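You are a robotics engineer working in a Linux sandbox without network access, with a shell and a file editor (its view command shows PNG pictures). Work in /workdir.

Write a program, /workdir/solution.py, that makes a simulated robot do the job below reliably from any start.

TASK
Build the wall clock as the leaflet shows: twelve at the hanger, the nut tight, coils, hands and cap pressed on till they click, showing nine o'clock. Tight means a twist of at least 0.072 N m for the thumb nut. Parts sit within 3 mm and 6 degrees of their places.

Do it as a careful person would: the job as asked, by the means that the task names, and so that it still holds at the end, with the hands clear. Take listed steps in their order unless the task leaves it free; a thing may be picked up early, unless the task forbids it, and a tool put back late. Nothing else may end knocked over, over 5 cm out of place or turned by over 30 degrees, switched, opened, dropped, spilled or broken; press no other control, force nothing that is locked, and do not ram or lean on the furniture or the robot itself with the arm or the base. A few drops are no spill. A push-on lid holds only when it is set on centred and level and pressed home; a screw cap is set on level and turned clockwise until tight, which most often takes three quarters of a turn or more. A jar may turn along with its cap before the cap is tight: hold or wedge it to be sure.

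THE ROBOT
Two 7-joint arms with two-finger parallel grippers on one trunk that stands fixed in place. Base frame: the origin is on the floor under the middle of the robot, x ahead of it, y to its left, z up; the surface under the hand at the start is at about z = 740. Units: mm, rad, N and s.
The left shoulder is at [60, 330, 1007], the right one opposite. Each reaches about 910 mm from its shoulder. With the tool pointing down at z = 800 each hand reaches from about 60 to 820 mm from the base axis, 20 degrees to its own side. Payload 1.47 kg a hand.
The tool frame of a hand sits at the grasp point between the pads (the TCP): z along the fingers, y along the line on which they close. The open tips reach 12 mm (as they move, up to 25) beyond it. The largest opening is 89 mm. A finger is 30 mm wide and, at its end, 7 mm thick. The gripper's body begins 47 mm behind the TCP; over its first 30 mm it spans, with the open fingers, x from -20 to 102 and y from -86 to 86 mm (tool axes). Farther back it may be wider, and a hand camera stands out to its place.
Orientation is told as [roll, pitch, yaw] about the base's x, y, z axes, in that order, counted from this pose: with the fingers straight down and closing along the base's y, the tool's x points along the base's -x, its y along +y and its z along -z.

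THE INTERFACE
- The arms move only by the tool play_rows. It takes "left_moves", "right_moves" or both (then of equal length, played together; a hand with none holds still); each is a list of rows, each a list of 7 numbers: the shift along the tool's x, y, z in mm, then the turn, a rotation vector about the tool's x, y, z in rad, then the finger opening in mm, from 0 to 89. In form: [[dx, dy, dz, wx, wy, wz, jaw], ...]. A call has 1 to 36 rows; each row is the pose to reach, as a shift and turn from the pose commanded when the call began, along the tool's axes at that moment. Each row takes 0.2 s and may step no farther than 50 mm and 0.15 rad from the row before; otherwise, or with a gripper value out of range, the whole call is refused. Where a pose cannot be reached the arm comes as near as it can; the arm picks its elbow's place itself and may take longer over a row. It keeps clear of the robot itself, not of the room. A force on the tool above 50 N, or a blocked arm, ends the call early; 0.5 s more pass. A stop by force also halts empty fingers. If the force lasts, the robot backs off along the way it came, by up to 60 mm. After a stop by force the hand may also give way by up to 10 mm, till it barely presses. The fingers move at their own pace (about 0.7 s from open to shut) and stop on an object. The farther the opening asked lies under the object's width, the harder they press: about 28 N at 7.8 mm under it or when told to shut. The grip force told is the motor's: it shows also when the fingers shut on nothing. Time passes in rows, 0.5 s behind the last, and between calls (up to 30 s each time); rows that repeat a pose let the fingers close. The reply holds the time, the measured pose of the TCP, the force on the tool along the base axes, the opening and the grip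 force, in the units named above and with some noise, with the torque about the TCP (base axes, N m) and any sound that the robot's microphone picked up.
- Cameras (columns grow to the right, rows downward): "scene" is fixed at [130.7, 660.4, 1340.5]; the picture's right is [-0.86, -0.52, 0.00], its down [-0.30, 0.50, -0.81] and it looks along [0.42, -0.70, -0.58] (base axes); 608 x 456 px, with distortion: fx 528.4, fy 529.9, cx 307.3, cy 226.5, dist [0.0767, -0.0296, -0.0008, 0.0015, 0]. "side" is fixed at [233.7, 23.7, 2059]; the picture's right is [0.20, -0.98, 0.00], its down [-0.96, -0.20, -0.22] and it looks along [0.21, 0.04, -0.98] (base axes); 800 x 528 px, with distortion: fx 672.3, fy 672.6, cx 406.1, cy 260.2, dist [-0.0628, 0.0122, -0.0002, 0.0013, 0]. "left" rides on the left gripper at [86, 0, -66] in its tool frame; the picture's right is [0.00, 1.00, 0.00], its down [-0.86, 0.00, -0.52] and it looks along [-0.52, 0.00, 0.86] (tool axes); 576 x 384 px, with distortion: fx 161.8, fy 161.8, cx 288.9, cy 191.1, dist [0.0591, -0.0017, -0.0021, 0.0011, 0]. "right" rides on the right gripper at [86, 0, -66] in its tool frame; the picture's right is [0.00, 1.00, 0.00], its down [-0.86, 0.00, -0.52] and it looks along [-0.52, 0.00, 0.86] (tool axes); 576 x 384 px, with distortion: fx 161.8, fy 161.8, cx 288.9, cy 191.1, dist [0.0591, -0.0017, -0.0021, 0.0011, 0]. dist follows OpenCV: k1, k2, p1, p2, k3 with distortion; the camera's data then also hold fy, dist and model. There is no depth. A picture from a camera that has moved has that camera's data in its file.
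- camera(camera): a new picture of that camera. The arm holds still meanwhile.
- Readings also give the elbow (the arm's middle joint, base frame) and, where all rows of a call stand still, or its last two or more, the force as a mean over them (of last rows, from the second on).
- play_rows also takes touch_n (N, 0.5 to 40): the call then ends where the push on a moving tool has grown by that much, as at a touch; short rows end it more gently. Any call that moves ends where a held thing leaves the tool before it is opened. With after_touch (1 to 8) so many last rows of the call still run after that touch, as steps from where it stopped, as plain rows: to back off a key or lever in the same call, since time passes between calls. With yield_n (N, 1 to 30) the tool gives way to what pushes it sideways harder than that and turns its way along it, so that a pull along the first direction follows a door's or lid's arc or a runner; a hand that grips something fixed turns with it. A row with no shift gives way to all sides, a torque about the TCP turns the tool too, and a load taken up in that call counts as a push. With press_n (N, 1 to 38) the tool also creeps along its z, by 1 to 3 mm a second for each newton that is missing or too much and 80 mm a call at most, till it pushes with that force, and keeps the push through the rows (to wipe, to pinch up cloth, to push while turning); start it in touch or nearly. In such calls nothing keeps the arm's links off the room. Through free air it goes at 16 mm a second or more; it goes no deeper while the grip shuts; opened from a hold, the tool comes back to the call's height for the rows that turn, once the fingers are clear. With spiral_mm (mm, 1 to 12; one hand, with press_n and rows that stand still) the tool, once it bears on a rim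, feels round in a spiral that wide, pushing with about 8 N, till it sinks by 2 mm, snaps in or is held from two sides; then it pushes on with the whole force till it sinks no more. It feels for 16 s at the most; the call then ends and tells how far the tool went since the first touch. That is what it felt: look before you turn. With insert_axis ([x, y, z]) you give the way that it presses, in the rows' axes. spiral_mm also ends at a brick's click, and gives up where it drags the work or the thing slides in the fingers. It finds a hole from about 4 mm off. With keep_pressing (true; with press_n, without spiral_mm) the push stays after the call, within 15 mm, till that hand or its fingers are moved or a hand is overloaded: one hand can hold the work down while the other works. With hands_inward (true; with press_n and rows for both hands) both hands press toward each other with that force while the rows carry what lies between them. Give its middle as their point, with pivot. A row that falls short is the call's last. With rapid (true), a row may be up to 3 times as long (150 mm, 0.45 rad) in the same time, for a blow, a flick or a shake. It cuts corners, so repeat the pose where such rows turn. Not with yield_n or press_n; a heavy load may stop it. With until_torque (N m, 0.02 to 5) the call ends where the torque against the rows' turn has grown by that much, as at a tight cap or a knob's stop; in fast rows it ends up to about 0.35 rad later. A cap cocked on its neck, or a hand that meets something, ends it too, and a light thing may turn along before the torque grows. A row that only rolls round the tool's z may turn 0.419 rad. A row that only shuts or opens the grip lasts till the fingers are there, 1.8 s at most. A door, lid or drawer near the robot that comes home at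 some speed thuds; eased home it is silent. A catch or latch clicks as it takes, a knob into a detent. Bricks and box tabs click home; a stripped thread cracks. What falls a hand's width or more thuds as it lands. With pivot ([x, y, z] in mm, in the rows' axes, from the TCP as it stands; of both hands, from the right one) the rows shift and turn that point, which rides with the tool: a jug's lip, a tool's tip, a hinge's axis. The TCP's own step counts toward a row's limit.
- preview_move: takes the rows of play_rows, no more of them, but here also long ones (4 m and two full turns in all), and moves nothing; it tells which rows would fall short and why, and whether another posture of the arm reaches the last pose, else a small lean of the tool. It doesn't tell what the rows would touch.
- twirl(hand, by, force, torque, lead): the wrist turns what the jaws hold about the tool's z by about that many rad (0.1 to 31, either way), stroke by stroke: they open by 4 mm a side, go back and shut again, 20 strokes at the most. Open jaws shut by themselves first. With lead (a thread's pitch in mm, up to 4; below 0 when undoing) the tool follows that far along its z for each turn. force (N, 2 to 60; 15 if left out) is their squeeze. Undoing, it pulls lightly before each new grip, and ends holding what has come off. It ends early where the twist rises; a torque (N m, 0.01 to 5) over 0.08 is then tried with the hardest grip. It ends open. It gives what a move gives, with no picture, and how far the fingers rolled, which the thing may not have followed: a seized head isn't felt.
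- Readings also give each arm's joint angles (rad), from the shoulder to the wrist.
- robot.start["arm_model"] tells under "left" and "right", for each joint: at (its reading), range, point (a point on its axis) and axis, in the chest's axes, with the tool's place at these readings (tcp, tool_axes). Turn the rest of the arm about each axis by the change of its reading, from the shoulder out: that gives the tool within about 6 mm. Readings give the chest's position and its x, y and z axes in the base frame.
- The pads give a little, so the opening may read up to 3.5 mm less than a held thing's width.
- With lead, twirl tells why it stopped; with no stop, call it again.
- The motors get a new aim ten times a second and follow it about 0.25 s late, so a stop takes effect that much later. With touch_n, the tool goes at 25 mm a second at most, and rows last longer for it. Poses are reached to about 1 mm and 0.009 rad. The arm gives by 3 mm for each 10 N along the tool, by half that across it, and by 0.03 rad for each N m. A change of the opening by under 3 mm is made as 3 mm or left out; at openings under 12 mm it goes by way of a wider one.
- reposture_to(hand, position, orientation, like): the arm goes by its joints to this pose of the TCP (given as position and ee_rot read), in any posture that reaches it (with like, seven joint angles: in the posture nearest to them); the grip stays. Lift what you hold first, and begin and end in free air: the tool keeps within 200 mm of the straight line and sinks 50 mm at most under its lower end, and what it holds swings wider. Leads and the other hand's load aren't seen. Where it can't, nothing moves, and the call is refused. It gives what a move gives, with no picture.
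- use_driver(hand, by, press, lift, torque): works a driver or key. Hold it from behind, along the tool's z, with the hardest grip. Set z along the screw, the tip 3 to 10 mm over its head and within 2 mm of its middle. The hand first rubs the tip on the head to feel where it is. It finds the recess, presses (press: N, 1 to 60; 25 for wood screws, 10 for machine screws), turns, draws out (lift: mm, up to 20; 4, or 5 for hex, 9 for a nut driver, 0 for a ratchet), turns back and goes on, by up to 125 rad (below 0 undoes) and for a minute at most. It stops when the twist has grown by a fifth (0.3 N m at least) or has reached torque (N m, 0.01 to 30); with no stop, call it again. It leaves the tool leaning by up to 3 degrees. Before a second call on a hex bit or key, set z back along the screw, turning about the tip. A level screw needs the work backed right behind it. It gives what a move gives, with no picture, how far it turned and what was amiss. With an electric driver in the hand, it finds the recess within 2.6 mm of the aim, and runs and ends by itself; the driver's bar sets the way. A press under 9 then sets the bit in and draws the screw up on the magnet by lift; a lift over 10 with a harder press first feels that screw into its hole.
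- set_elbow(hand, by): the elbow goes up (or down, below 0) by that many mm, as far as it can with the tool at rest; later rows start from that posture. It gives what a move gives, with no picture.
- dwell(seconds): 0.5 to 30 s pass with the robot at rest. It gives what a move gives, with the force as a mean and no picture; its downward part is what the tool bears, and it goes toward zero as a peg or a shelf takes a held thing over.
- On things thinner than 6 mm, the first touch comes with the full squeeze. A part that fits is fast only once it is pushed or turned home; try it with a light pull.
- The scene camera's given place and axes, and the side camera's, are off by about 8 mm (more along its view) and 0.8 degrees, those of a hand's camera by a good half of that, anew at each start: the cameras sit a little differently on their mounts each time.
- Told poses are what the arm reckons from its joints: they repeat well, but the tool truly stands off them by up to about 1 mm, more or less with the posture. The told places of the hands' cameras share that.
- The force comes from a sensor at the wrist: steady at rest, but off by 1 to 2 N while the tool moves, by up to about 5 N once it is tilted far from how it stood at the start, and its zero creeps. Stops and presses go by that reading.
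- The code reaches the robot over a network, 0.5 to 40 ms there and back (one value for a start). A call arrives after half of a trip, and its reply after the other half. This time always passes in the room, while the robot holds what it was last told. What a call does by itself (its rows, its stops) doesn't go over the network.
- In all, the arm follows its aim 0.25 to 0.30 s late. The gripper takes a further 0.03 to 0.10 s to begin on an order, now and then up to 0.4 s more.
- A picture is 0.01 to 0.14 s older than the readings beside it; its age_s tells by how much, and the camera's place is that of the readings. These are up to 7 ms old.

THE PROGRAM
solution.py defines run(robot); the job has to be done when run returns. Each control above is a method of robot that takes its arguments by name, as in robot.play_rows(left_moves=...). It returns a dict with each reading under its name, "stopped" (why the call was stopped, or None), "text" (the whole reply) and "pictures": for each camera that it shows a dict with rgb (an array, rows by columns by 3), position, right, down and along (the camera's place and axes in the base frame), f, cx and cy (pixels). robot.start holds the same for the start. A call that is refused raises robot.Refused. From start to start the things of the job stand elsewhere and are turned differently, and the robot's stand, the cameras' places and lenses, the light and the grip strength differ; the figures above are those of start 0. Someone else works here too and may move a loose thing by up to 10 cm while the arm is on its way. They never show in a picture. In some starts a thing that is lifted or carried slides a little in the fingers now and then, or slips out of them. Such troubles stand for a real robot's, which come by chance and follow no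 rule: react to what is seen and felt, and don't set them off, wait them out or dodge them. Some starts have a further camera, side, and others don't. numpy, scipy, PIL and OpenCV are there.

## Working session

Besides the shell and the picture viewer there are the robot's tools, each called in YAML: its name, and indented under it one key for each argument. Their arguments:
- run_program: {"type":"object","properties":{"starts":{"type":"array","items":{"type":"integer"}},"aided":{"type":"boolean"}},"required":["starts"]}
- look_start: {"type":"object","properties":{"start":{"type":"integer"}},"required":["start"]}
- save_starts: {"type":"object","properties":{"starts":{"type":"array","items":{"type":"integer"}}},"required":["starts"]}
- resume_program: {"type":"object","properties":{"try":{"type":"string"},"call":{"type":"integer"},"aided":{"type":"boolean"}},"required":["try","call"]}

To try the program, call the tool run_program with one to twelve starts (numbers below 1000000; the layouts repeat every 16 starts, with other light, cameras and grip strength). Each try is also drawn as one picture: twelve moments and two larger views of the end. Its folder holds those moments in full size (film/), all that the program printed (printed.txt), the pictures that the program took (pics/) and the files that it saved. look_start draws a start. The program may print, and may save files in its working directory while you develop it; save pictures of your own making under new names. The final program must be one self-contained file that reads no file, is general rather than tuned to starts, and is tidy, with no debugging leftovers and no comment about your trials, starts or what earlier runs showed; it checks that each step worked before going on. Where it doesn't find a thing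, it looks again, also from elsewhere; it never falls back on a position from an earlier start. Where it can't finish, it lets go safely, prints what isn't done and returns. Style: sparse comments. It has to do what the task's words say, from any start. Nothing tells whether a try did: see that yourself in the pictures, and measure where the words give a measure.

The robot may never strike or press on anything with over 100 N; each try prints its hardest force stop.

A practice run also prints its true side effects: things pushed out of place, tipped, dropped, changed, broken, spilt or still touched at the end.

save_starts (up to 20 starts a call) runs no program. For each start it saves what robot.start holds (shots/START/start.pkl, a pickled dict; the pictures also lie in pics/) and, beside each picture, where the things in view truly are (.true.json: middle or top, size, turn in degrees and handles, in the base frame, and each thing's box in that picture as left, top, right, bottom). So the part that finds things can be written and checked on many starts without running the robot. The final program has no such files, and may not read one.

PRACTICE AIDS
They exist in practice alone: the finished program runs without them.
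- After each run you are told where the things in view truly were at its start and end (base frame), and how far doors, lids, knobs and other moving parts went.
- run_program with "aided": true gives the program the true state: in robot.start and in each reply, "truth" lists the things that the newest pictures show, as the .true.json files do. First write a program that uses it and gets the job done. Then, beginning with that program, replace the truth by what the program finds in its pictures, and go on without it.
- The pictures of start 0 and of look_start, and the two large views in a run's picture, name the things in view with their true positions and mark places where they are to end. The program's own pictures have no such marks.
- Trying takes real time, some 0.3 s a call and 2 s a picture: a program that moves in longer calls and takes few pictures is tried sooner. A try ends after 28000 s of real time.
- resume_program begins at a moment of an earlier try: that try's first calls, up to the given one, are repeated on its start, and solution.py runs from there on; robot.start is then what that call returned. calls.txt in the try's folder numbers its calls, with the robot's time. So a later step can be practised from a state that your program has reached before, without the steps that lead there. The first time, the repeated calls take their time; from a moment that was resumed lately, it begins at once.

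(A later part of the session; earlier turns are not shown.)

```bash
cd /workdir && ls && wc -l p*.py dev2.py devlog.py && cat mk.sh && cat p7_job.py
```

```text
__pycache__
ba.py
cal0.pkl
cal0.py
cal1.pkl
cal1.py
cal2.py
clean.py
core.py
dev2.py
devlog.py
e.py
e1.py
e2.py
e3.py
e4.py
e5.py
ev.sh
f1.py
film.py
fix1.py
fix2.py
fix3.py
fix4.py
fix5.py
fix6.py
h.py
kin.py
lay.py
lg.sh
lib0.py
mk.sh
mounts.pkl
o1.txt
o2.txt
old1
p1_base.py
p2_shapes.py
p3_view.py
p4_arm.py
p5_find.py
p6_bench.py
p6_read.py
p7_job.py
pics
runs
s1.py
s10.py
s11.py
s12.py
s13.py
s14.py
s15.py
s16.py
s17.py
s18.py
s19.py
s2.py
s20.py
s21.py
s3.py
s4.py
s5.py
s6.py
s7.py
s8.py
s9.py
shots
solution.py
start0
t2.py
t3.py
tools.py
v
  113 p1_base.py
  167 p2_shapes.py
  170 p3_view.py
  144 p4_arm.py
  270 p5_find.py
  247 p6_bench.py
  133 p6_read.py
  428 p7_job.py
   90 dev2.py
   30 devlog.py
 1792 total
#!/bin/sh
cd /workdir
cat p1_base.py p2_shapes.py p3_view.py p4_arm.py p5_find.py p6_bench.py p6_read.py p7_job.py > clean.py
if [ "$1" = final ]; then cp clean.py solution.py; else cat clean.py $1 dev2.py devlog.py > solution.py; fi
python3 -m py_compile solution.py


PARKED = {"left": vec(300, 380, 1000), "right": vec(300, -330, 1000)}
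SURVEY = {"right": ((-145, -330), (-5, -200), (35, -330)), "left": ((5, 90), (-205, -20), (-205, -220), (100, -60))}
FARTHER_SURVEY = {"right": ((-250, -420), (-60, -120)), "left": ((-190, 190), (60, 260), (-150, 400), (50, 420))}
# Over the face's underside: where a part's foot ends, and how much higher it may stand once it has found its post.
SEATS = {"coil": (4, 3.0), "nut": (4, 6.8), "hour": (13, 3.0), "minute": (20.5, 3.5), "cap": (28.4, 2.5)}
# For a push with the finger tips: their opening, and the height of the part.
PUSHES = {"coil": (2, 16.4), "hour": (7.5, 6.8), "minute": (5.5, 6.7), "cap": (2, 11.5)}
SHAFT_PLACE = (CASE_FLOOR - FACE_SEAT) * UP


class Job:
    def __init__(self, robot):
        self.robot, self.bench = robot, Bench()
        self.left, self.right = Arm(robot, "left"), Arm(robot, "right")
        self.busy, self.offered, self.nut_top, self.misses = None, False, UP, []

    def go(self, arm, p, axes, jaw=None):
        if self.busy not in (None, arm):
            self.park(self.busy)
        self.busy = arm
        arm.travel(p, axes, self.bench.peaks(), jaw)

    def park(self, arm):
        arm.travel(PARKED[arm.side], tool_axes(0), self.bench.peaks())

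    def nearer(self, place):
        left, right = (apart(place, arm.shoulder) for arm in (self.left, self.right))
        return self.left if left < max(700, right + 20) else self.right

    def look_around(self, arm, target, count, offset=0.0, farther=1.0):
        outward = bearing(target - arm.shoulder)
        sides = outward + (np.arange(count) + 0.5 + offset) * 2 * math.pi / count - math.pi
        poses = [pose for pose in (self.bench.vantage(arm, target, side, farther) for side in sides) if pose]
        poses.sort(key=lambda pose: wrap(bearing(pose[1][:, 0]) - outward), reverse=wrap(bearing(arm.axes[:, 0]) - outward) > 0)
        views = []
        for p, axes in poses if len(poses) > 1 else ():
            self.go(arm, p, axes, 89)
            views.append(arm.look())
        return views

    def look_down(self, arm, eye, azimuth, tilt=0.0):
        for turn in (0, 30, -30, 60, -60, 100, -100):
            axes = tool_axes(azimuth + rad(turn), tilt)
            if arm.chain.posture(eye - axes @ LENS_PLACE, axes) is not None:
                self.go(arm, eye - axes @ LENS_PLACE, axes, 89)
                return [arm.look()]
        return []

    def prepare(self):
        for arm in (self.right, self.left):
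            arm.reposture(PARKED[arm.side], tool_axes(0), arm.chain.posture(PARKED[arm.side], tool_axes(0)))
        views = self.overview()
        for arm, aside in ((self.right, -440), (self.left, 380)):
            self.go(arm, vec(500, self.bench.board.p[1] + aside, 830), tool_axes(0), 89)
            arm.finger_views = [arm.look()]
            arm.grip(30)
            arm.finger_views.append(arm.look())
            arm.grip(89)
            arm.mount = calibrate(arm.mount, arm.finger_views)
        for view in views:
            view.set_mount(self.left.mount)
        read_overview(self.bench, views)
        self.sight_face(recalibrate=True)
        self.survey()
        return True

    def overview(self):
        views = []
        for y in (260, 20, 140):
            views += self.look_down(self.left, vec(610, y, 1080), 0, rad(35))
            if len(views) > 1 and read_overview(self.bench, views):
                return views
        raise Trouble("the work board, the case or the face isn't in sight")

    def survey(self, wide=False):
        views = []
        for arm in (self.left, self.right) if self.busy is self.left else (self.right, self.left):
            for x, y in SURVEY[arm.side] + FARTHER_SURVEY[arm.side] * wide:
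                views += self.look_down(arm, self.bench.board.world(vec(x, y, 200)), rad(70 if arm is self.left else -80))
        read_survey(self.bench, views)

    def confirm(self, body, least):
        if body.score < least:
            self.overview()
            raise Trouble(f"the {NAMES[body.kind]} isn't where it was seen")

    def sight_face(self, recalibrate=False):
        arm, face = self.left, self.bench.face
        views = self.look_around(arm, face.world(4 * UP), 4, farther=1.25)
        dial = find_dial(face, views) if views else Body("dial", face.p)
        self.confirm(dial, 0.35)
        if recalibrate and dial.tilt < rad(3):
            level = min((TABLE, BOARD_TOP, BOARD_TOP + NEST_PLACE[2]), key=lambda level: abs(level - dial.p[2]))
            dial = Body("dial", vec(*dial.p[:2], level), spin(UP * dial.yaw))
            arm.mount = calibrate(arm.mount, arm.finger_views, dial, views)
            fit(dial, views, (1.5, 1, 0.8))
        face.p, face.axes = dial.p, dial.axes

    def sight_case(self):
        case, others = self.bench.case, [self.bench.movement] if self.bench.movement else []
        views = self.look_around(self.left, case.p + 20 * UP, 4, farther=1.15)
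        self.confirm(fit(slide(case, views, grid(8, 1), others), views, freedom=FLAT, others=others), 0.3)
        return views

    def sight_post(self, pin):
        """Measures where the clock stands and, more finely, one of its pins or else its shaft."""
        clock = self.bench.face
        views = self.look_around(self.left, clock.world(22 * UP if pin is None else pin + 8 * UP), 3)
        self.confirm(fit(slide(clock, views, grid(5, 1)), views, (2.5, 1.5, 1), FLAT), 0.25)
        post = Body("shaft", clock.world(SHAFT_PLACE)) if pin is None else Body("pin", clock.world(pin))
        return fit(slide(post, views, grid(1.5, 0.25), [clock]), views, (1.2, 0.8, 0.8), SHIFTS[:2], [clock]), views

    def leads(self, kind, sweep):
        """Places where such a part may lie; those that have led to nothing come last."""
        if kind == "movement":
            return [self.bench.movement.middle] if self.bench.movement else []

        def doubt(spot):
            return spot.unlike[kind] + 2 * sum(missed == kind and apart(spot.p, place) < 15 for missed, place in self.misses)

        likely = sorted((spot for spot in self.bench.spots if spot.unlike[kind] < 4 + 1.5 * sweep), key=doubt)
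        return [spot.p for spot in likely[:1 + 2 * sweep]]

    def find(self, kind):
        for sweep in range(4):
            if sweep and kind == "movement":
                self.overview()
            elif sweep:
                self.survey(wide=sweep > 1)
            for place in self.leads(kind, sweep):
                body = self.examine(kind, place)
                if body:
                    return body
                self.misses.append((kind, place))
        raise Unfinished(f"no {NAMES[kind]} was found")

    def examine(self, kind, place):
        bench, arm, views = self.bench, self.nearer(place), []
        for count, offset, sure in ((4, 0.0, 1.0 if kind == "cap" else 0.46), (3, 0.2, 0.0)):
            target = vec(*place[:2], bench.level_at(place) + 5)
            views += self.look_around(arm, target, count, offset, 1.3 if kind == "movement" else 1.0)
            if views and kind != "movement":
                place = update_spots(bench, views, kind, place)
            if not views or place is None:
                return None
            body = identify(bench, kind, place, views)
            if body and body.score > sure:
                if kind == "movement":
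                    bench.movement = body
                return body
        return None

    def seize(self, arm, body, p, axes, jaw, width):
        """Comes down on the part, looking once more that it is still there, and shuts the fingers."""
        closing, name = axes[:, 1], NAMES[body.kind]
        rise = unit(UP - closing * closing[2])
        self.go(arm, p + (36 if body.kind == "movement" else 24) * rise, axes, jaw)
        check = fit(body.copy(), [arm.look()], (2, 1.2, 0.8), SHIFTS[:2])
        if check.score < (0.1 if body.kind == "cap" else 0.2) or np.linalg.norm(check.p - body.p) > 2.5:
            raise Trouble(f"the {name} has moved")
        if arm.lower(p) > 2.5:
            self.misses.append((body.kind, body.middle))
            raise Trouble(f"something is in the way of the fingers at the {name}")
        if arm.stopped:
            arm.move(arm.p + 0.7 * rise)
        arm.grip(0)
        if abs(arm.width - width) > 2.5:
            arm.grip(jaw)
            raise Trouble(f"the grip missed the {name}")
        arm.held, arm.held_width = body.within(arm.p, arm.axes), arm.width
        return rise

    def grasp(self, arm, grasp):
        rise = self.seize(arm, grasp.body, grasp.p, grasp.axes, grasp.jaw, grasp.width)
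        arm.held.p[1] -= arm.held.world(grip_of(grasp.body)[1])[1]
        self.bench.spots = self.bench.other_spots(grasp.body)
        if grasp.body is self.bench.movement:
            self.bench.movement = None
        return rise

    def take(self, arm, grasp):
        rise = self.grasp(arm, grasp)
        arm.move(arm.aim + 20 * rise, step=8)

    def release(self, arm, opening=6.0):
        body, arm.held = arm.carried, None
        arm.grip(arm.width + opening)
        arm.move(arm.aim + 45 * UP, step=12)
        return body

    def nest(self, yaw):
        return Body("dial", self.bench.board.world(NEST_PLACE), spin(UP * yaw))

    def lay_down(self, arm):
        bench, kind = self.bench, arm.held.kind
        if kind == "dial":
            pose = tool_for(arm.held, self.nest(arm.carried.yaw))
        else:
            pose = plan_laying(bench, arm, bench.stages((self.left, arm), {"movement": 42, "minute": 30, "hour": 22}.get(kind, 12)))
        if pose is None:
            raise Unfinished(f"there is no room to lay down the {NAMES[kind]}")
        self.go(arm, pose[0] + 26 * UP, pose[1])
        arm.lower(pose[0] - 0.5 * UP, 16, 3)
        self.expect(self.release(arm, 10))

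    def expect(self, body):
        """Notes about where a part that has left the fingers lies."""
        bench, place = self.bench, vec(*body.middle[:2], self.bench.level_at(body.middle))
        if body.kind == "dial":
            bench.face = Body("face", body.p, body.axes)
        elif body.kind == "movement":
            bench.movement = Body("movement", place, solids=[Tube(45, 0, 56)])
        else:
            bench.spots.append(Spot(place, LOOKS[body.kind]))
        if body.kind == "nut":
            self.nut_top = body.axes[:, 2]

    def fetch(self, kind, goals, body=None):
        """Ends with the part upright in the left hand, after laying it over and nearer as often as need be."""
        for _ in range(7):
            body = body or self.find(kind)
            body = topped(body, self.nut_top) if kind == "nut" else body
            grasp = plan_fitting(self.bench, self.left, body, goals)
            if grasp:
                return self.take(self.left, grasp)
            arm, grasp = plan_ferry(self.bench, (self.left, self.right), body)
            if not grasp:
                self.misses.append((kind, body.middle))
                raise Trouble(f"the fingers can't get at the {NAMES[kind]}")
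            self.take(arm, grasp)
            self.lay_down(arm)
            body = None
        raise Trouble(f"the {NAMES[kind]} won't lie upright")

    def hover(self, goal, height):
        """Brings the held part over its place and makes sure of how it lies in the fingers."""
        arm, self.offered = self.left, True
        p, axes = tool_for(arm.held, goal)
        self.go(arm, p + height * UP, axes)
        arm.held = held_as_seen(arm.carried, arm.look()).within(arm.p, arm.axes)
        p, axes = tool_for(arm.held, goal)
        arm.move(p + height * UP, axes)
        return p

    def ease_in(self, p, play, slow):
        """Lowers the held part; where it stands on the top of its post, it feels round lightly till it slips on."""
        arm = self.left
        for radius in (1.0, 1.0, 2.0, 2.0, None):
            if arm.lower(p - 1.5 * UP, slow, 3.0) - 1.5 < play:
                return
            if radius:
                level = vec(*p[:2], arm.p[2])
                rows = [level + radius * share * heading(18 * share) for share in np.sqrt(np.linspace(0, 1, 33))] + [level] * 2
                arm.play([(row, arm.aim_axes) for row in rows], press_n=3.0)
                p = vec(*arm.p[:2], p[2])
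        raise Trouble(f"the {NAMES[arm.held.kind]} doesn't go on")

    def fit_movement(self):
        bench, views = self.bench, self.sight_case()
        goal = Body("movement", bench.case.p + CASE_FLOOR * UP, bench.case.axes)
        if bench.movement_in:
            bench.movement = seen = fit(goal.copy(), views, others=[bench.case])
            if seen.score > 0.3 and np.linalg.norm(seen.p - goal.p) < 2.5 and seen.tilt < rad(3):
                return True
            bench.movement_in = False
            self.overview()
        self.fetch("movement", [goal])
        self.ease_in(self.hover(goal, 26), 2.0, 20)
        self.release(self.left, 10)
        bench.movement, bench.movement_in = goal, True
        return False

    def carry_face(self, goal):
        arm, face = self.left, self.bench.face
        self.seize(arm, Body("dial", face.p, face.axes), *plan_pinch(self.bench, arm, goal), 26, 8)
        arm.move(arm.aim + 40 * UP, step=8)
        self.ease_in(self.hover(goal, 46), 2.5, 18)
        self.expect(self.release(arm, 10))

    def fit_face(self):
        bench = self.bench
        self.sight_face()
        face, seat = bench.face, bench.case.p + FACE_SEAT * UP
        if apart(face.p, seat) > 165:
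            if not self.offered or self.fit_movement():
                self.carry_face(Body("dial", vec(*bench.movement.p[:2], seat[2]), bench.case.axes))
            return False
        level = abs(face.p[2] - seat[2]) < 2 and face.tilt < rad(1.5)
        if not (level and apart(face.p, seat) < 5 and abs(wrap(face.yaw - bench.case.yaw)) < rad(6)):
            self.carry_face(self.nest(face.yaw))
            return False
        posts = [Body("pin", pin) for pin in PINS] + [Body("shaft", SHAFT_PLACE)]
        bench.face = Body("face", vec(*face.p[:2], seat[2]), spin(UP * face.yaw), face.solids + posts)
        bench.movement, bench.face_on = None, True
        return True

    def fit_small(self, kind, pin=None):
        bench, arm, clock = self.bench, self.left, self.bench.face
        post, views = self.sight_post(pin)
        seat = vec(*post.p[:2], clock.p[2] + SEATS[kind][0])
        yaws = [clock.yaw + POINTING[kind]] if kind in POINTING else np.radians(np.arange(0, 360, 7.5))
        goals = [Body(kind, seat, spin(UP * yaw)) for yaw in yaws]
        mounted = on_post(kind, seat, views, clock) if self.offered else None
        if not mounted or mounted.score < (0.15 if arm.fastened else 0.35):
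            mounted, arm.fastened = None, False
        if arm.fastened and (kind not in POINTING or abs(wrap(mounted.yaw - yaws[0])) < rad(3.5)):
            clock.solids = clock.solids + [Body(kind, seat, mounted.axes).within(clock.p, clock.axes)]
            bench.spots = bench.other_spots(mounted)
            return True
        if mounted and (arm.fastened or kind == "nut" and self.nut_top[2] > 0):
            self.turn_in_place(mounted, goals)
        else:
            self.fetch(kind, goals, mounted)
            self.put_on(goals, (9.6 if pin is not None else 32.4) + clock.p[2] - seat[2])
        return False

    def put_on(self, goals, post_height):
        arm, kind = self.left, self.left.held.kind
        goal = seat_for(self.bench, arm, arm.held, goals)
        if goal is None:
            raise Trouble(f"the {NAMES[kind]} lies awkwardly in the fingers")
        p = self.hover(goal, post_height + 8)
        self.ease_in(p, SEATS[kind][1], 40)
        if kind == "nut" and arm.p[2] - p[2] < 2.5:
            arm.held = topped(arm.carried, -UP).within(arm.p, arm.axes)
            raise Trouble("the nut slides over the thread, so it is upside down")
        if kind == "nut":
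            return self.screw_down(p)
        for force in (22.0, 28.0):
            if not arm.fastened:
                arm.press(force)
        self.release(arm)
        if not arm.fastened:
            self.push_home(goal)

    def push_home(self, goal):
        arm, (jaw, height) = self.left, PUSHES[goal.kind]
        p = goal.p + (height + tip_depth(jaw)) * UP
        arm.move(p + 20 * UP, jaw=jaw, step=10, hold=4)
        if arm.lower(p - UP, 10) < 5.5:
            arm.press(30.0)
        arm.move(arm.aim + 40 * UP, step=12)

    def screw_down(self, seated):
        arm = self.left
        axes, arm.held = arm.aim_axes, None
        for _ in range(6):
            arm.read(self.robot.twirl(hand=arm.side, by=12.0, force=20.0, torque=0.1, lead=0.8))
            arm.jaw = arm.width
            if arm.fastened:
                break
            arm.move(vec(*seated[:2], max(seated[2], arm.p[2])), axes, step=2)
        self.nut_top = UP if arm.fastened else -UP
        arm.move(arm.aim + 45 * UP, step=12)

    def turn_in_place(self, mounted, goals):
        """Tightens a nut that sits loose on the thread, or sets a clock hand that has clicked on askew."""
        arm, grasp = self.left, plan_fitting(self.bench, self.left, mounted, goals)
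        if not grasp:
            raise Trouble(f"the fingers can't get at the {NAMES[mounted.kind]}")
        self.grasp(arm, grasp)
        if mounted.kind == "nut":
            return self.screw_down(tool_for(arm.held, Body("nut", goals[0].p, mounted.axes))[0])
        arm.move(*tool_for(arm.held, Body(mounted.kind, arm.carried.p, goals[0].axes)), hold=2, until_torque=0.3)
        self.release(arm)

    def recover(self):
        """Lays down what is still held, notes where a lost part fell, and lifts the hand clear."""
        arm, held = self.busy, self.busy and self.busy.held
        if held:
            arm.held = None
            arm.grip(0)
            peaks = self.bench.peaks()
            at_post = (peaks[apart(peaks, arm.p) < 25, 2] > arm.p[2] - 26).any()
            if not arm.fastened and arm.width > (arm.held_width - 2.5 if at_post else 1.2):
                arm.held, arm.held_width = held, arm.width
            else:
                self.expect(held.riding(arm.p, arm.axes))
                arm.grip(arm.width + 8)
        if arm and arm.aim[2] < 880:
            arm.move(arm.aim + 40 * UP, step=10)
        if held and arm.held:
            self.lay_down(arm)
        elif held and held.kind in ("dial", "movement"):
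            self.overview()

    def attempt(self, step, *arguments):
        """A step looks whether its part is in place, and tries to put it there if not."""
        self.offered = self.left.fastened = troubled = False
        for _ in range(14):
            try:
                if troubled:
                    self.recover()
                troubled = False
                if step(*arguments):
                    return
            except (Trouble, self.robot.Refused) as trouble:
                print("Once more, as", trouble)
                troubled = True
        raise Unfinished("it went wrong too often")

    def finish(self):
        for arm in (self.left, self.right):
            if arm.held:
                arm.held = None
                arm.lower(vec(*arm.aim[:2], TABLE + 20), 60, 3)
                arm.grip(arm.width + 10)
                arm.move(arm.aim + 45 * UP, step=12)
        if self.busy:
            with contextlib.suppress(Trouble, self.robot.Refused):
                self.park(self.busy)


def run(robot):
    job = Job(robot)
    steps = [("finding the parts", job.prepare), ("movement", job.fit_movement), ("face", job.fit_face)]
    steps += [("coil", job.fit_small, "coil", pin) for pin in PINS]
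    steps += [(NAMES[kind], job.fit_small, kind) for kind in ("nut", "hour", "minute", "cap")]
    try:
        while steps:
            job.attempt(*steps[0][1:])
            steps.pop(0)
        print("The clock is built.")
    except Unfinished as reason:
        print(f"Stopped, as {reason}. Not done:", ", ".join(step[0] for step in steps))
    job.finish()
```

```bash
cd /workdir && cat p4_arm.py && cat p6_bench.py
```

```text
TABLE, BOARD_TOP, LOOSE_TOP, SHAFT_TOP = 740.0, 752.0, 770.0, 809.0
NAMES = {"movement": "movement", "case": "case", "face": "face", "dial": "face", "coil": "coil", "nut": "nut",
         "hour": "hour hand", "minute": "minute hand", "cap": "cap"}


class Trouble(Exception):
    """A step went wrong in a way that another attempt may mend."""


class Unfinished(Exception):
    """The job can't go on."""


class Arm:
    def __init__(self, robot, side):
        self.robot, self.side = robot, side
        self.chain = Chain(robot.start, side)
        self.shoulder = self.chain.points[0]
        self.mount, self.finger_views = np.zeros(6), []
        self.jaw, self.held, self.held_width, self.fastened = 89.0, None, 0.0, False
        self.read(robot.start)

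    def read(self, reply, path=None):
        """Takes in a reply. Rows count from the commanded pose, so that is tracked beside the reached one."""
        self.stopped, text = reply.get("stopped"), reply.get("text", "")
        self.fastened |= "snap" in text or "rose to the torque" in text
        self.p = np.array(reply[self.side + "_position"], float)
        self.axes = Rotation.from_euler("xyz", reply[self.side + "_ee_rot"]).as_matrix() @ DOWN
        self.width = reply[self.side + "_gripper_width"]
        self.force = np.array(reply[self.side + "_force"], float)
        self.q = np.array(reply[self.side + "_joint angles"], float)
        aim = None
        if path and "out of reach" not in text and "now the measured" not in text:
            aim = path[-1]
            if self.stopped:
                fine = [pose for a, b in zip(path, path[1:]) for pose in straight(a, b, 0.25)]
                aim = min(fine, key=lambda pose: np.linalg.norm(pose[0] - self.p))
        if aim is None or np.linalg.norm(aim[0] - self.p) > 2.5:
            self.aim, self.aim_axes, self.doubt = self.p, self.axes, 1.0
        elif np.linalg.norm(aim[0] - path[0][0]) > 0.3 or len(path) == 1:
            share = self.doubt / (self.doubt + 1)
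            self.aim = aim[0] + share * (self.p - aim[0])
            self.aim_axes = spin(share * spin_of(self.axes @ aim[1].T)) @ aim[1]
            self.doubt = share + 0.03
        else:
            self.aim, self.aim_axes = aim
        if self.held and (self.width < self.held_width - 2.5 or "left the tool" in text):
            raise Trouble(f"the {NAMES[self.held.kind]} slipped in the fingers")
        return text

    def play(self, poses, jaw=None, **options):
        self.jaw = self.jaw if jaw is None else float(np.clip(jaw, 0, 89))
        rows = [[*map(float, self.aim_axes.T @ (p - self.aim)), *map(float, spin_of(self.aim_axes.T @ axes)), self.jaw]
                for p, axes in poses]
        path = None if "press_n" in options else [(self.aim, self.aim_axes)] + poses
        self.read(self.robot.play_rows(**{self.side + "_moves": rows}, **options), path)

    def follow(self, poses, jaw=None, **options):
        while poses:
            turns = [np.linalg.norm(spin_of(self.aim_axes.T @ axes)) for _, axes in poses[:36]]
            count = next((k for k, turn in enumerate(turns) if turn > 2.8), len(turns))
            self.play(poses[:count], jaw, **options)
            if self.stopped or count == len(poses):
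                return
            poses = straight((self.aim, self.aim_axes), poses[count]) + poses[count + 1:]

    def move(self, p=None, axes=None, jaw=None, step=40.0, hold=0, **options):
        goal = (self.aim if p is None else p, self.aim_axes if axes is None else axes)
        self.follow(straight((self.aim, self.aim_axes), goal, step) + [goal] * hold, jaw, **options)

    def lower(self, p, slow=8.0, touch=4.0, step=1.2):
        """Goes straight to p, the last stretch slowly, unless something is touched; tells how far short it ended."""
        start, way = (self.aim, self.aim_axes), p - self.aim
        near = (p - way * min(1, slow / (np.linalg.norm(way) + 1e-9)), self.aim_axes)
        self.follow(straight(start, near, 4.5) + straight(near, (p, self.aim_axes), step), touch_n=touch)
        return self.p[2] - p[2]

    def press(self, force):
        """Pushes down and eases off again, aiming a little toward the shoulder because the loaded arm stretches out."""
        way = self.aim_axes.T @ unit(0.36 * unit((self.shoulder - self.p) * vec(1, 1, 0)) - UP)
        self.move(hold=5, press_n=force, insert_axis=way.tolist())
        self.move(hold=7, press_n=1.0, insert_axis=way.tolist())

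    def grip(self, jaw):
        self.move(jaw=jaw, hold=2)

    @property
    def carried(self):
        return self.held.riding(self.p, self.axes)

    def perch(self, p, axes, height):
        """A reachable pose above the given one, drawn toward the shoulder where need be."""
        inward = unit((self.shoulder - p) * vec(1, 1, 0))
        for back in (0, 10, 20, 40, 70, 110, -30, -60):
            high = vec(p[0], p[1], max(p[2], height)) + back * inward
            q = self.chain.posture(high, axes)
            if q is not None:
                return high, q
        return vec(p[0], p[1], max(p[2], height)), self.q

    def travel(self, p, axes, peaks, jaw=None):
        """Up, over by the joints so that the wrist never turns through its stop, and down; a load is kept low."""
        slant = math.acos(np.clip(-max(axes[2, 2], self.axes[2, 2]), -1, 1))
        spread, floor, hang, step = math.inf, SHAFT_TOP, 36.0, 40.0
        if self.held:
            skin = self.held.skin()
            extent = np.linalg.norm(skin[:, :2], axis=1).max()
            floor, step = LOOSE_TOP, 20.0
            hang = max(25, skin[:, 2].max()) + 8 + extent * (0.15 + math.sin(slant))
            spread = 55 + extent if slant < rad(20) else spread

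        def level(place):
            return peaks[apart(peaks, place) < spread, 2].max(initial=floor) + hang + 25 * (slant > rad(36))

        first, q0 = self.perch(self.aim, self.aim_axes, level(self.aim))
        last, q1 = self.perch(p, axes, level(p))
        if abs(self.q[2]) > 0.45 or np.abs(self.q - q0)[[0, 4, 6]].max() > 0.9:
            self.move(first, step=20)
            first = first + 50 * UP
            self.reposture(first, self.aim_axes, q0)
        poses = straight((self.aim, self.aim_axes), (first, self.aim_axes), 20)
        count = max(np.abs(q1 - q0).max() / 0.4, np.linalg.norm(last - first) / (step - 2))
        for share in np.linspace(0, 1, 2 + int(count))[1:-1]:
            points, _, tool = self.chain.forward(q0 + share * (q1 - q0))
            poses += straight(poses[-1], (vec(*points[7, :2], max(points[7, 2], level(points[7]))), tool), step)
        poses += straight(poses[-1], (last, axes), step) + [(last, axes)]
        self.follow(poses + straight(poses[-1], (p, axes), 20), jaw)
        if not self.stopped and 2.5 < np.linalg.norm(self.p - p) < 25:
            self.move(p, axes, step=10, touch_n=6.0)
        if np.linalg.norm(self.p - p) > 4:
            raise Trouble(f"the {self.side} arm stopped short")

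    def reposture(self, p, axes, q):
        angles = Rotation.from_matrix(axes @ DOWN).as_euler("xyz")
        reply = self.robot.reposture_to(hand=self.side, position=p.tolist(), orientation=angles.tolist(), like=q.tolist())
        self.doubt = 0.2
        self.read(reply, [(p, axes)])

    def look(self):
        reply = self.robot.camera(camera=self.side)
        self.fastened |= "snap" in reply.get("text", "")
        return View(reply["pictures"][self.side], self.p, self.axes, self.width, self.mount)


CASE_FLOOR, FACE_SEAT = 8.0, 24.0
CASE_PLACE, NEST_PLACE = vec(-35, 0, 0), vec(0, 195, 10)
STANDS = ([box((x - 5, x + 5), (143, 247), (0, 10), 50) for x in (-40, 40)] + [Tube(76, 0, CASE_FLOOR, at=CASE_PLACE[:2])]
          + [Tube(7, 0, high, at=(x, side * y)) for x, y, high in ((-100.5, 51.5, 17), (7, 71.5, 17), (57, 17, 26)) for side in (1, -1)])
BACKDROP = [box((0, 500), (-700, 700), (-100, 700), 999)]
SIDE_WALL = [box((-700, 700), (-900, -610), (-20, 900), 999)]


def hand_points(jaw, closed, spare):
    """Points on the gripper in its tool frame, and the room that each needs."""
    half, tip = jaw / 2, tip_depth(closed)
    blocks = [((-15, 15), (half, half + 7 + spare), (tip - 11, tip), 5, 1.0),
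              ((-15, 15), (half, half + 14), (tip - 40, tip - 13), 10, 2 + spare / 2),
              ((-18, 18), (half, half + 25), (-47, tip - 40), 15, 6),
              ((-20, 20), (0, 86), (-77, -47), 15, 8),
              ((35, 102), (0, 30), (-85, -47), 17, 8),
              ((0, 0), (0, 0), (-250, -100), 38, 50)]
    rows = []
    for *spans, gap, need in blocks:
        ticks = [np.linspace(low, high, 1 + math.ceil((high - low) / gap)) for low, high in spans]
        rows += [(x, side * y, z, need) for x in ticks[0] for y in ticks[1] for z in ticks[2] for side in (1, -1)]
    rows = np.array(rows)
    return rows[:, :3], rows[:, 3]


class Bench:
    """What is known to stand on the table."""

    def __init__(self):
        self.board = self.case = self.face = self.movement = None
        self.movement_in = self.face_on = False
        self.spots = []

    def level_at(self, points):
        on_board = self.board.distance(points * vec(1, 1, 0) + (BOARD_TOP - 6) * UP) < 0
        inside = FACE_SEAT + 4 if self.face_on else CASE_FLOOR
        return np.where(apart(points, self.case.p) < 78, BOARD_TOP + inside, np.where(on_board, BOARD_TOP, TABLE))

    def surroundings(self):
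        board = self.board
        leaflet = Body("leaflet", board.world(vec(182, 0, -12)), board.axes @ spin([0, rad(28), 0]), BACKDROP)
        return [Body("stands", board.p, board.axes, STANDS + SIDE_WALL), leaflet]

    def big_things(self):
        return [thing for thing in (self.case, self.face, self.movement) if thing]

    def screens(self, place):
        """What may hide a part at this place from a camera."""
        return [self.board] + [thing for thing in (self.case, self.face) if apart(thing.p, place) < 130]

    def peaks(self):
        return np.vstack([np.zeros((0, 3))] + [thing.skin() for thing in self.big_things()])

    def other_spots(self, body):
        return [spot for spot in self.spots if not body or body.distance(spot.p + np.outer((4, 16, 28), UP)).min() > 7]

    def support(self, points, things=None):
        """The distance from each point to the table, the board and what is fixed there, and to these things."""
        room = points[:, 2] - TABLE
        for body in (self.board, *self.surroundings()):
            room = np.minimum(room, body.distance(points))
        for body in (self.case, self.face) if things is None else things:
            near = np.linalg.norm(points - body.p, axis=-1) < (80 if body.kind == "spot" else 170)
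            if near.any():
                room[near] = np.minimum(room[near], body.distance(points[near]))
        return room

    def room(self, points, without=None):
        return self.support(points, [thing for thing in self.big_things() if thing is not without] + self.other_spots(without))

    def hand_fits(self, p, axes, jaw, closed, spare, without=None, margin=0.0):
        points, needs = hand_points(jaw, closed, spare)
        return bool((self.room(p + points @ axes.T, without) >= needs + margin).all())

    def arm_fits(self, arm, p, axes):
        q = arm.chain.posture(p, axes)
        if q is None or arm.chain.posture(p + 45 * UP, axes) is None:
            return False
        joints = arm.chain.forward(q)[0]
        links = joints[4] + np.linspace(0, 1, 4)[:, None] * (joints[3] - joints[4])
        return self.room(links).min() > 68

    def vantage(self, arm, target, azimuth, farther=1.0):
        """A pose whose camera looks at the target from that side, as low and near as the room allows."""
        sight = spin([0, rad(-10), 0]) @ LENS_AXES[:, 2]
        choices = [tool_axes(azimuth + rad(turn), rad(tilt)) for turn in range(0, 360, 15) for tilt in (-25, -12, 0, 15, 30)]
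        for slant, distance in ((48, 105), (38, 125), (45, 160), (22, 135), (25, 175), (40, 220), (10, 200)):
            way = leaning(azimuth, rad(slant))[:, 2]
            for axes in sorted(choices, key=lambda axes: axes @ sight @ way):
                if axes @ sight @ way > -math.cos(rad(27)):
                    break
                p = target + farther * distance * way - axes @ LENS_PLACE
                if self.hand_fits(p - 10 * UP, axes, 89, arm.jaw, 4, margin=8) and self.arm_fits(arm, p, axes):
                    return p, axes
        return None

    def stages(self, arms, size):
        """Free places where a part can be laid down and taken again, the best first."""
        local = vec(*[(x, y, 0) for x in range(-230, 111, 15) for y in range(-280, 101, 15)])
        rim = np.minimum(140 - np.abs(local[:, 0]), 280 - np.abs(local[:, 1]))
        places = self.board.world(local)
        places[:, 2] = self.level_at(places)
        things = self.big_things() + self.surroundings() + self.spots
        free = np.min([apart(places, self.case.p) - 90] + [body.distance(places + 3 * UP) for body in things], 0)
        reach = np.array([apart(places, arm.shoulder) for arm in arms])
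        usable = (np.minimum(free, np.abs(rim)) > size + 4) & (reach.min(0) > 330) & (reach.max(0) < 690)
        merit = (np.minimum(free, size + 35) + np.minimum(np.abs(rim), size + 20) - 15 * (rim < 0)
                 - 0.4 * np.maximum(reach.max(0) - 640, 0) - 0.03 * apart(places, arms[-1].p))
        chosen = []
        for place in places[usable][np.argsort(-merit[usable])]:
            if all(apart(place, other) > 28 for other in chosen):
                chosen.append(place)
        return chosen[:8]


# The width between the pads, the point of the part that lies between them, and how far the tips reach below it.
GRIPS = {"movement": (8.0, vec(0, 0, 23.5), 5.5), "coil": (21.0, vec(0, 0, 4), 1.0), "nut": (21.6, vec(0, 0, 3.8), 2.0),
         "hour": (13.8, vec(0, 0, 3.4), 1.4), "minute": (11.8, vec(0, 0, 3.4), 1.0), "cap": (12.8, vec(0, 0, 5), 3.4)}
BOX_GRIP = (55.5, vec(-8, 0, 7.5), 3.0)
LAY_TILTS = np.radians(np.arange(-30, 71, 5))
LAY_UPS = np.array([tool_axes(0, tilt)[2] for tilt in LAY_TILTS])


def grip_of(body):
    """The movement is taken by its bushing, unless it has fallen over."""
    return BOX_GRIP if body.kind == "movement" and body.tilt > rad(45) else GRIPS[body.kind]


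class Grasp:
    def __init__(self, body, axes, across, depth, spare):
        self.width, point, _ = grip_of(body)
        self.body, self.axes, self.spare, self.jaw = body, axes, spare, self.width + 6 + 1.5 * spare
        self.p = body.world(point) - axes @ vec(across, 0, tip_depth(self.width) - depth)
        self.held = body.within(self.p, axes)

    def fits(self, bench):
        clear = self.held.distance(hand_points(self.jaw, self.width, 0)[0]).min() > 0.8
        return clear and bench.hand_fits(self.p, self.axes, self.jaw, self.width, self.spare, self.body)


def tool_for(held, goal):
    """The tool's pose that brings the held part to the goal's."""
    tool = goal.axes @ held.axes.T
    return goal.p - tool @ held.p, tool


def closing_lines(body):
    flat = [heading(rad(angle)) for angle in range(0, 180, 15)]
    if grip_of(body) is BOX_GRIP:
        lines = list(body.axes.T[:2])
    elif body.kind in POINTING:
        lines = [body.axes[:, 1]]
        if 0.15 < abs(lines[0][2]) < 0.55:
            lines.append(unit(lines[0] * vec(1, 1, 0)))
    elif body.tilt < LEVEL or body.tilt > math.pi - LEVEL:
        lines = flat
    else:
        lines = [spin(body.axes[:, 2] * rad(turn)) @ unit(np.cross(body.axes[:, 2], UP)) for turn in (0, 20, -20, 40, -40)]
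        lines += flat[::2] if body.kind == "cap" else []
    return lines + [-one for one in lines]


def pitched(closing, tilt):
    down = unit(closing * closing[2] - UP)
    return np.c_[np.cross(closing, down), closing, down] @ spin([0, tilt, 0])


def lay_costs(held, width):
    """For each tilt of the tool: how badly the part would be laid down, and how far it would fall."""
    corners = vec((15, 0, tip_depth(width)), (-15, 0, tip_depth(width)))
    lean = np.degrees(np.arccos(np.clip(LAY_UPS @ held.axes[:, 2], -1, 1)))
    fall = np.maximum((held.skin() @ LAY_UPS.T).min(0) - (corners @ LAY_UPS.T).min(0) + 1.2, 0)
    too_far = np.maximum(fall - (4 if held.kind == "cap" else 8), 0)
    return lean + 30 * (lean > 35) + 1.5 * fall + 20 * too_far + 0.1 * np.abs(np.degrees(LAY_TILTS)), fall


def plan_fitting(bench, arm, body, goals):
    """An upright grasp with which the arm can take the part and bring it to one of the goals."""
    if body.tilt > LEVEL:
        return None
    outward, pointing = bearing(body.p - arm.shoulder), 3 * (body.kind in POINTING)
    choices = [pitched(closing, 0) for closing in closing_lines(body)]
    choices.sort(key=lambda axes: abs(wrap(bearing(axes[:, 0]) - outward)) - pointing * axes[:, 0] @ body.axes[:, 0])
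    choices = [axes for axes in choices if bench.arm_fits(arm, Grasp(body, axes, 0, 2, 1).p, axes)]
    for spare, across, axes in itertools.product((4, 1), (0,) if body.kind == "nut" else (0, 7.5, -7.5), choices):
        grasp = Grasp(body, axes, across, grip_of(body)[2], spare)
        if grasp.fits(bench) and seat_for(bench, arm, grasp.held, goals, body):
            return grasp
    return None


def seat_for(bench, arm, held, goals, without=None):
    """Of the poses in which the part may end, the one that is handiest for the arm."""
    poses = [(*tool_for(held, goal), goal) for goal in goals]
    poses.sort(key=lambda pose: abs(wrap(bearing(pose[1][:, 0]) - bearing(pose[0] - arm.shoulder))))
    width = GRIPS[held.kind][0]
    for p, axes, goal in poses:
        if bench.hand_fits(p, axes, width + 6, width, 0, without, -0.5) and bench.arm_fits(arm, p, axes):
            return goal
    return None


def plan_ferry(bench, arms, body):
    """The arm and grasp that take the part up so that it can be laid down as upright as possible."""
    options = []
    for closing, tilt in itertools.product(closing_lines(body), (0, 15, -15, 30, -30, 45, 60, 70)):
        axes, askew = pitched(closing, rad(tilt)), math.degrees(math.asin(abs(closing[2])))
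        able = [arm for arm in arms if askew < 45 and bench.arm_fits(arm, Grasp(body, axes, 0, -2, 1).p, axes)]
        for arm, across, depth in itertools.product(able, (0, 4, -4, 7, -7, 10, -10), (0.5, 2, 3.2, 5, 7, 9)):
            grasp = Grasp(body, axes, across, depth, 1)
            cost = lay_costs(grasp.held, grasp.width)[0].min() + 0.15 * abs(tilt) + 0.4 * askew + 0.3 * abs(across)
            cost += 5 * (arm.side == "right") - depth + 12 * (depth < 2)
            options += [(cost, arm, axes, across, depth, 4), (cost + 8, arm, axes, across, depth, 1)]
    for _, arm, *choice in sorted(options, key=lambda option: option[0]):
        grasp = Grasp(body, *choice)
        if grasp.fits(bench):
            return arm, grasp
    return None, None


def plan_laying(bench, arm, stages):
    """The tool's pose that lays the held part on a free place."""
    held, width = arm.held, arm.held_width
    costs, falls = lay_costs(held, width)
    for k in np.argsort(costs):
        for stage, turn in itertools.product(stages, (0, 30, -30, 60, -60, 90, -90, 120, -120, 150, -150)):
            axes = tool_axes(bearing(stage - arm.shoulder) + rad(turn), LAY_TILTS[k])
            p = stage - axes @ held.middle
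            p[2] = stage[2] + falls[k] - (held.skin() @ axes[2]).min()
            if bench.hand_fits(p, axes, width + 12, width, 3) and bench.arm_fits(arm, p, axes):
                return p, axes
    return None


def plan_pinch(bench, arm, goal):
    """A pinch on the face's rim that the arm can make where the face lies and where it is to go."""
    face = bench.face
    for angle, side in itertools.product((90, 70, 110, 45, 135, -90, -70, -110, -45, -135, 180, 0), (1, -1)):
        outward = face.axes @ heading(rad(angle))
        axes = np.c_[side * np.cross(outward, face.axes[:, 2]), -side * outward, -face.axes[:, 2]]
        p = face.p + 76 * outward + (5.2 + tip_depth(8)) * face.axes[:, 2]
        poses = (p, axes), tool_for(face.within(p, axes), goal)
        if all(bench.hand_fits(*pose, 26, 8, 1, face) and bench.arm_fits(arm, *pose) for pose in poses):
            return p, axes
    raise Trouble("the fingers can't get at the face")
```

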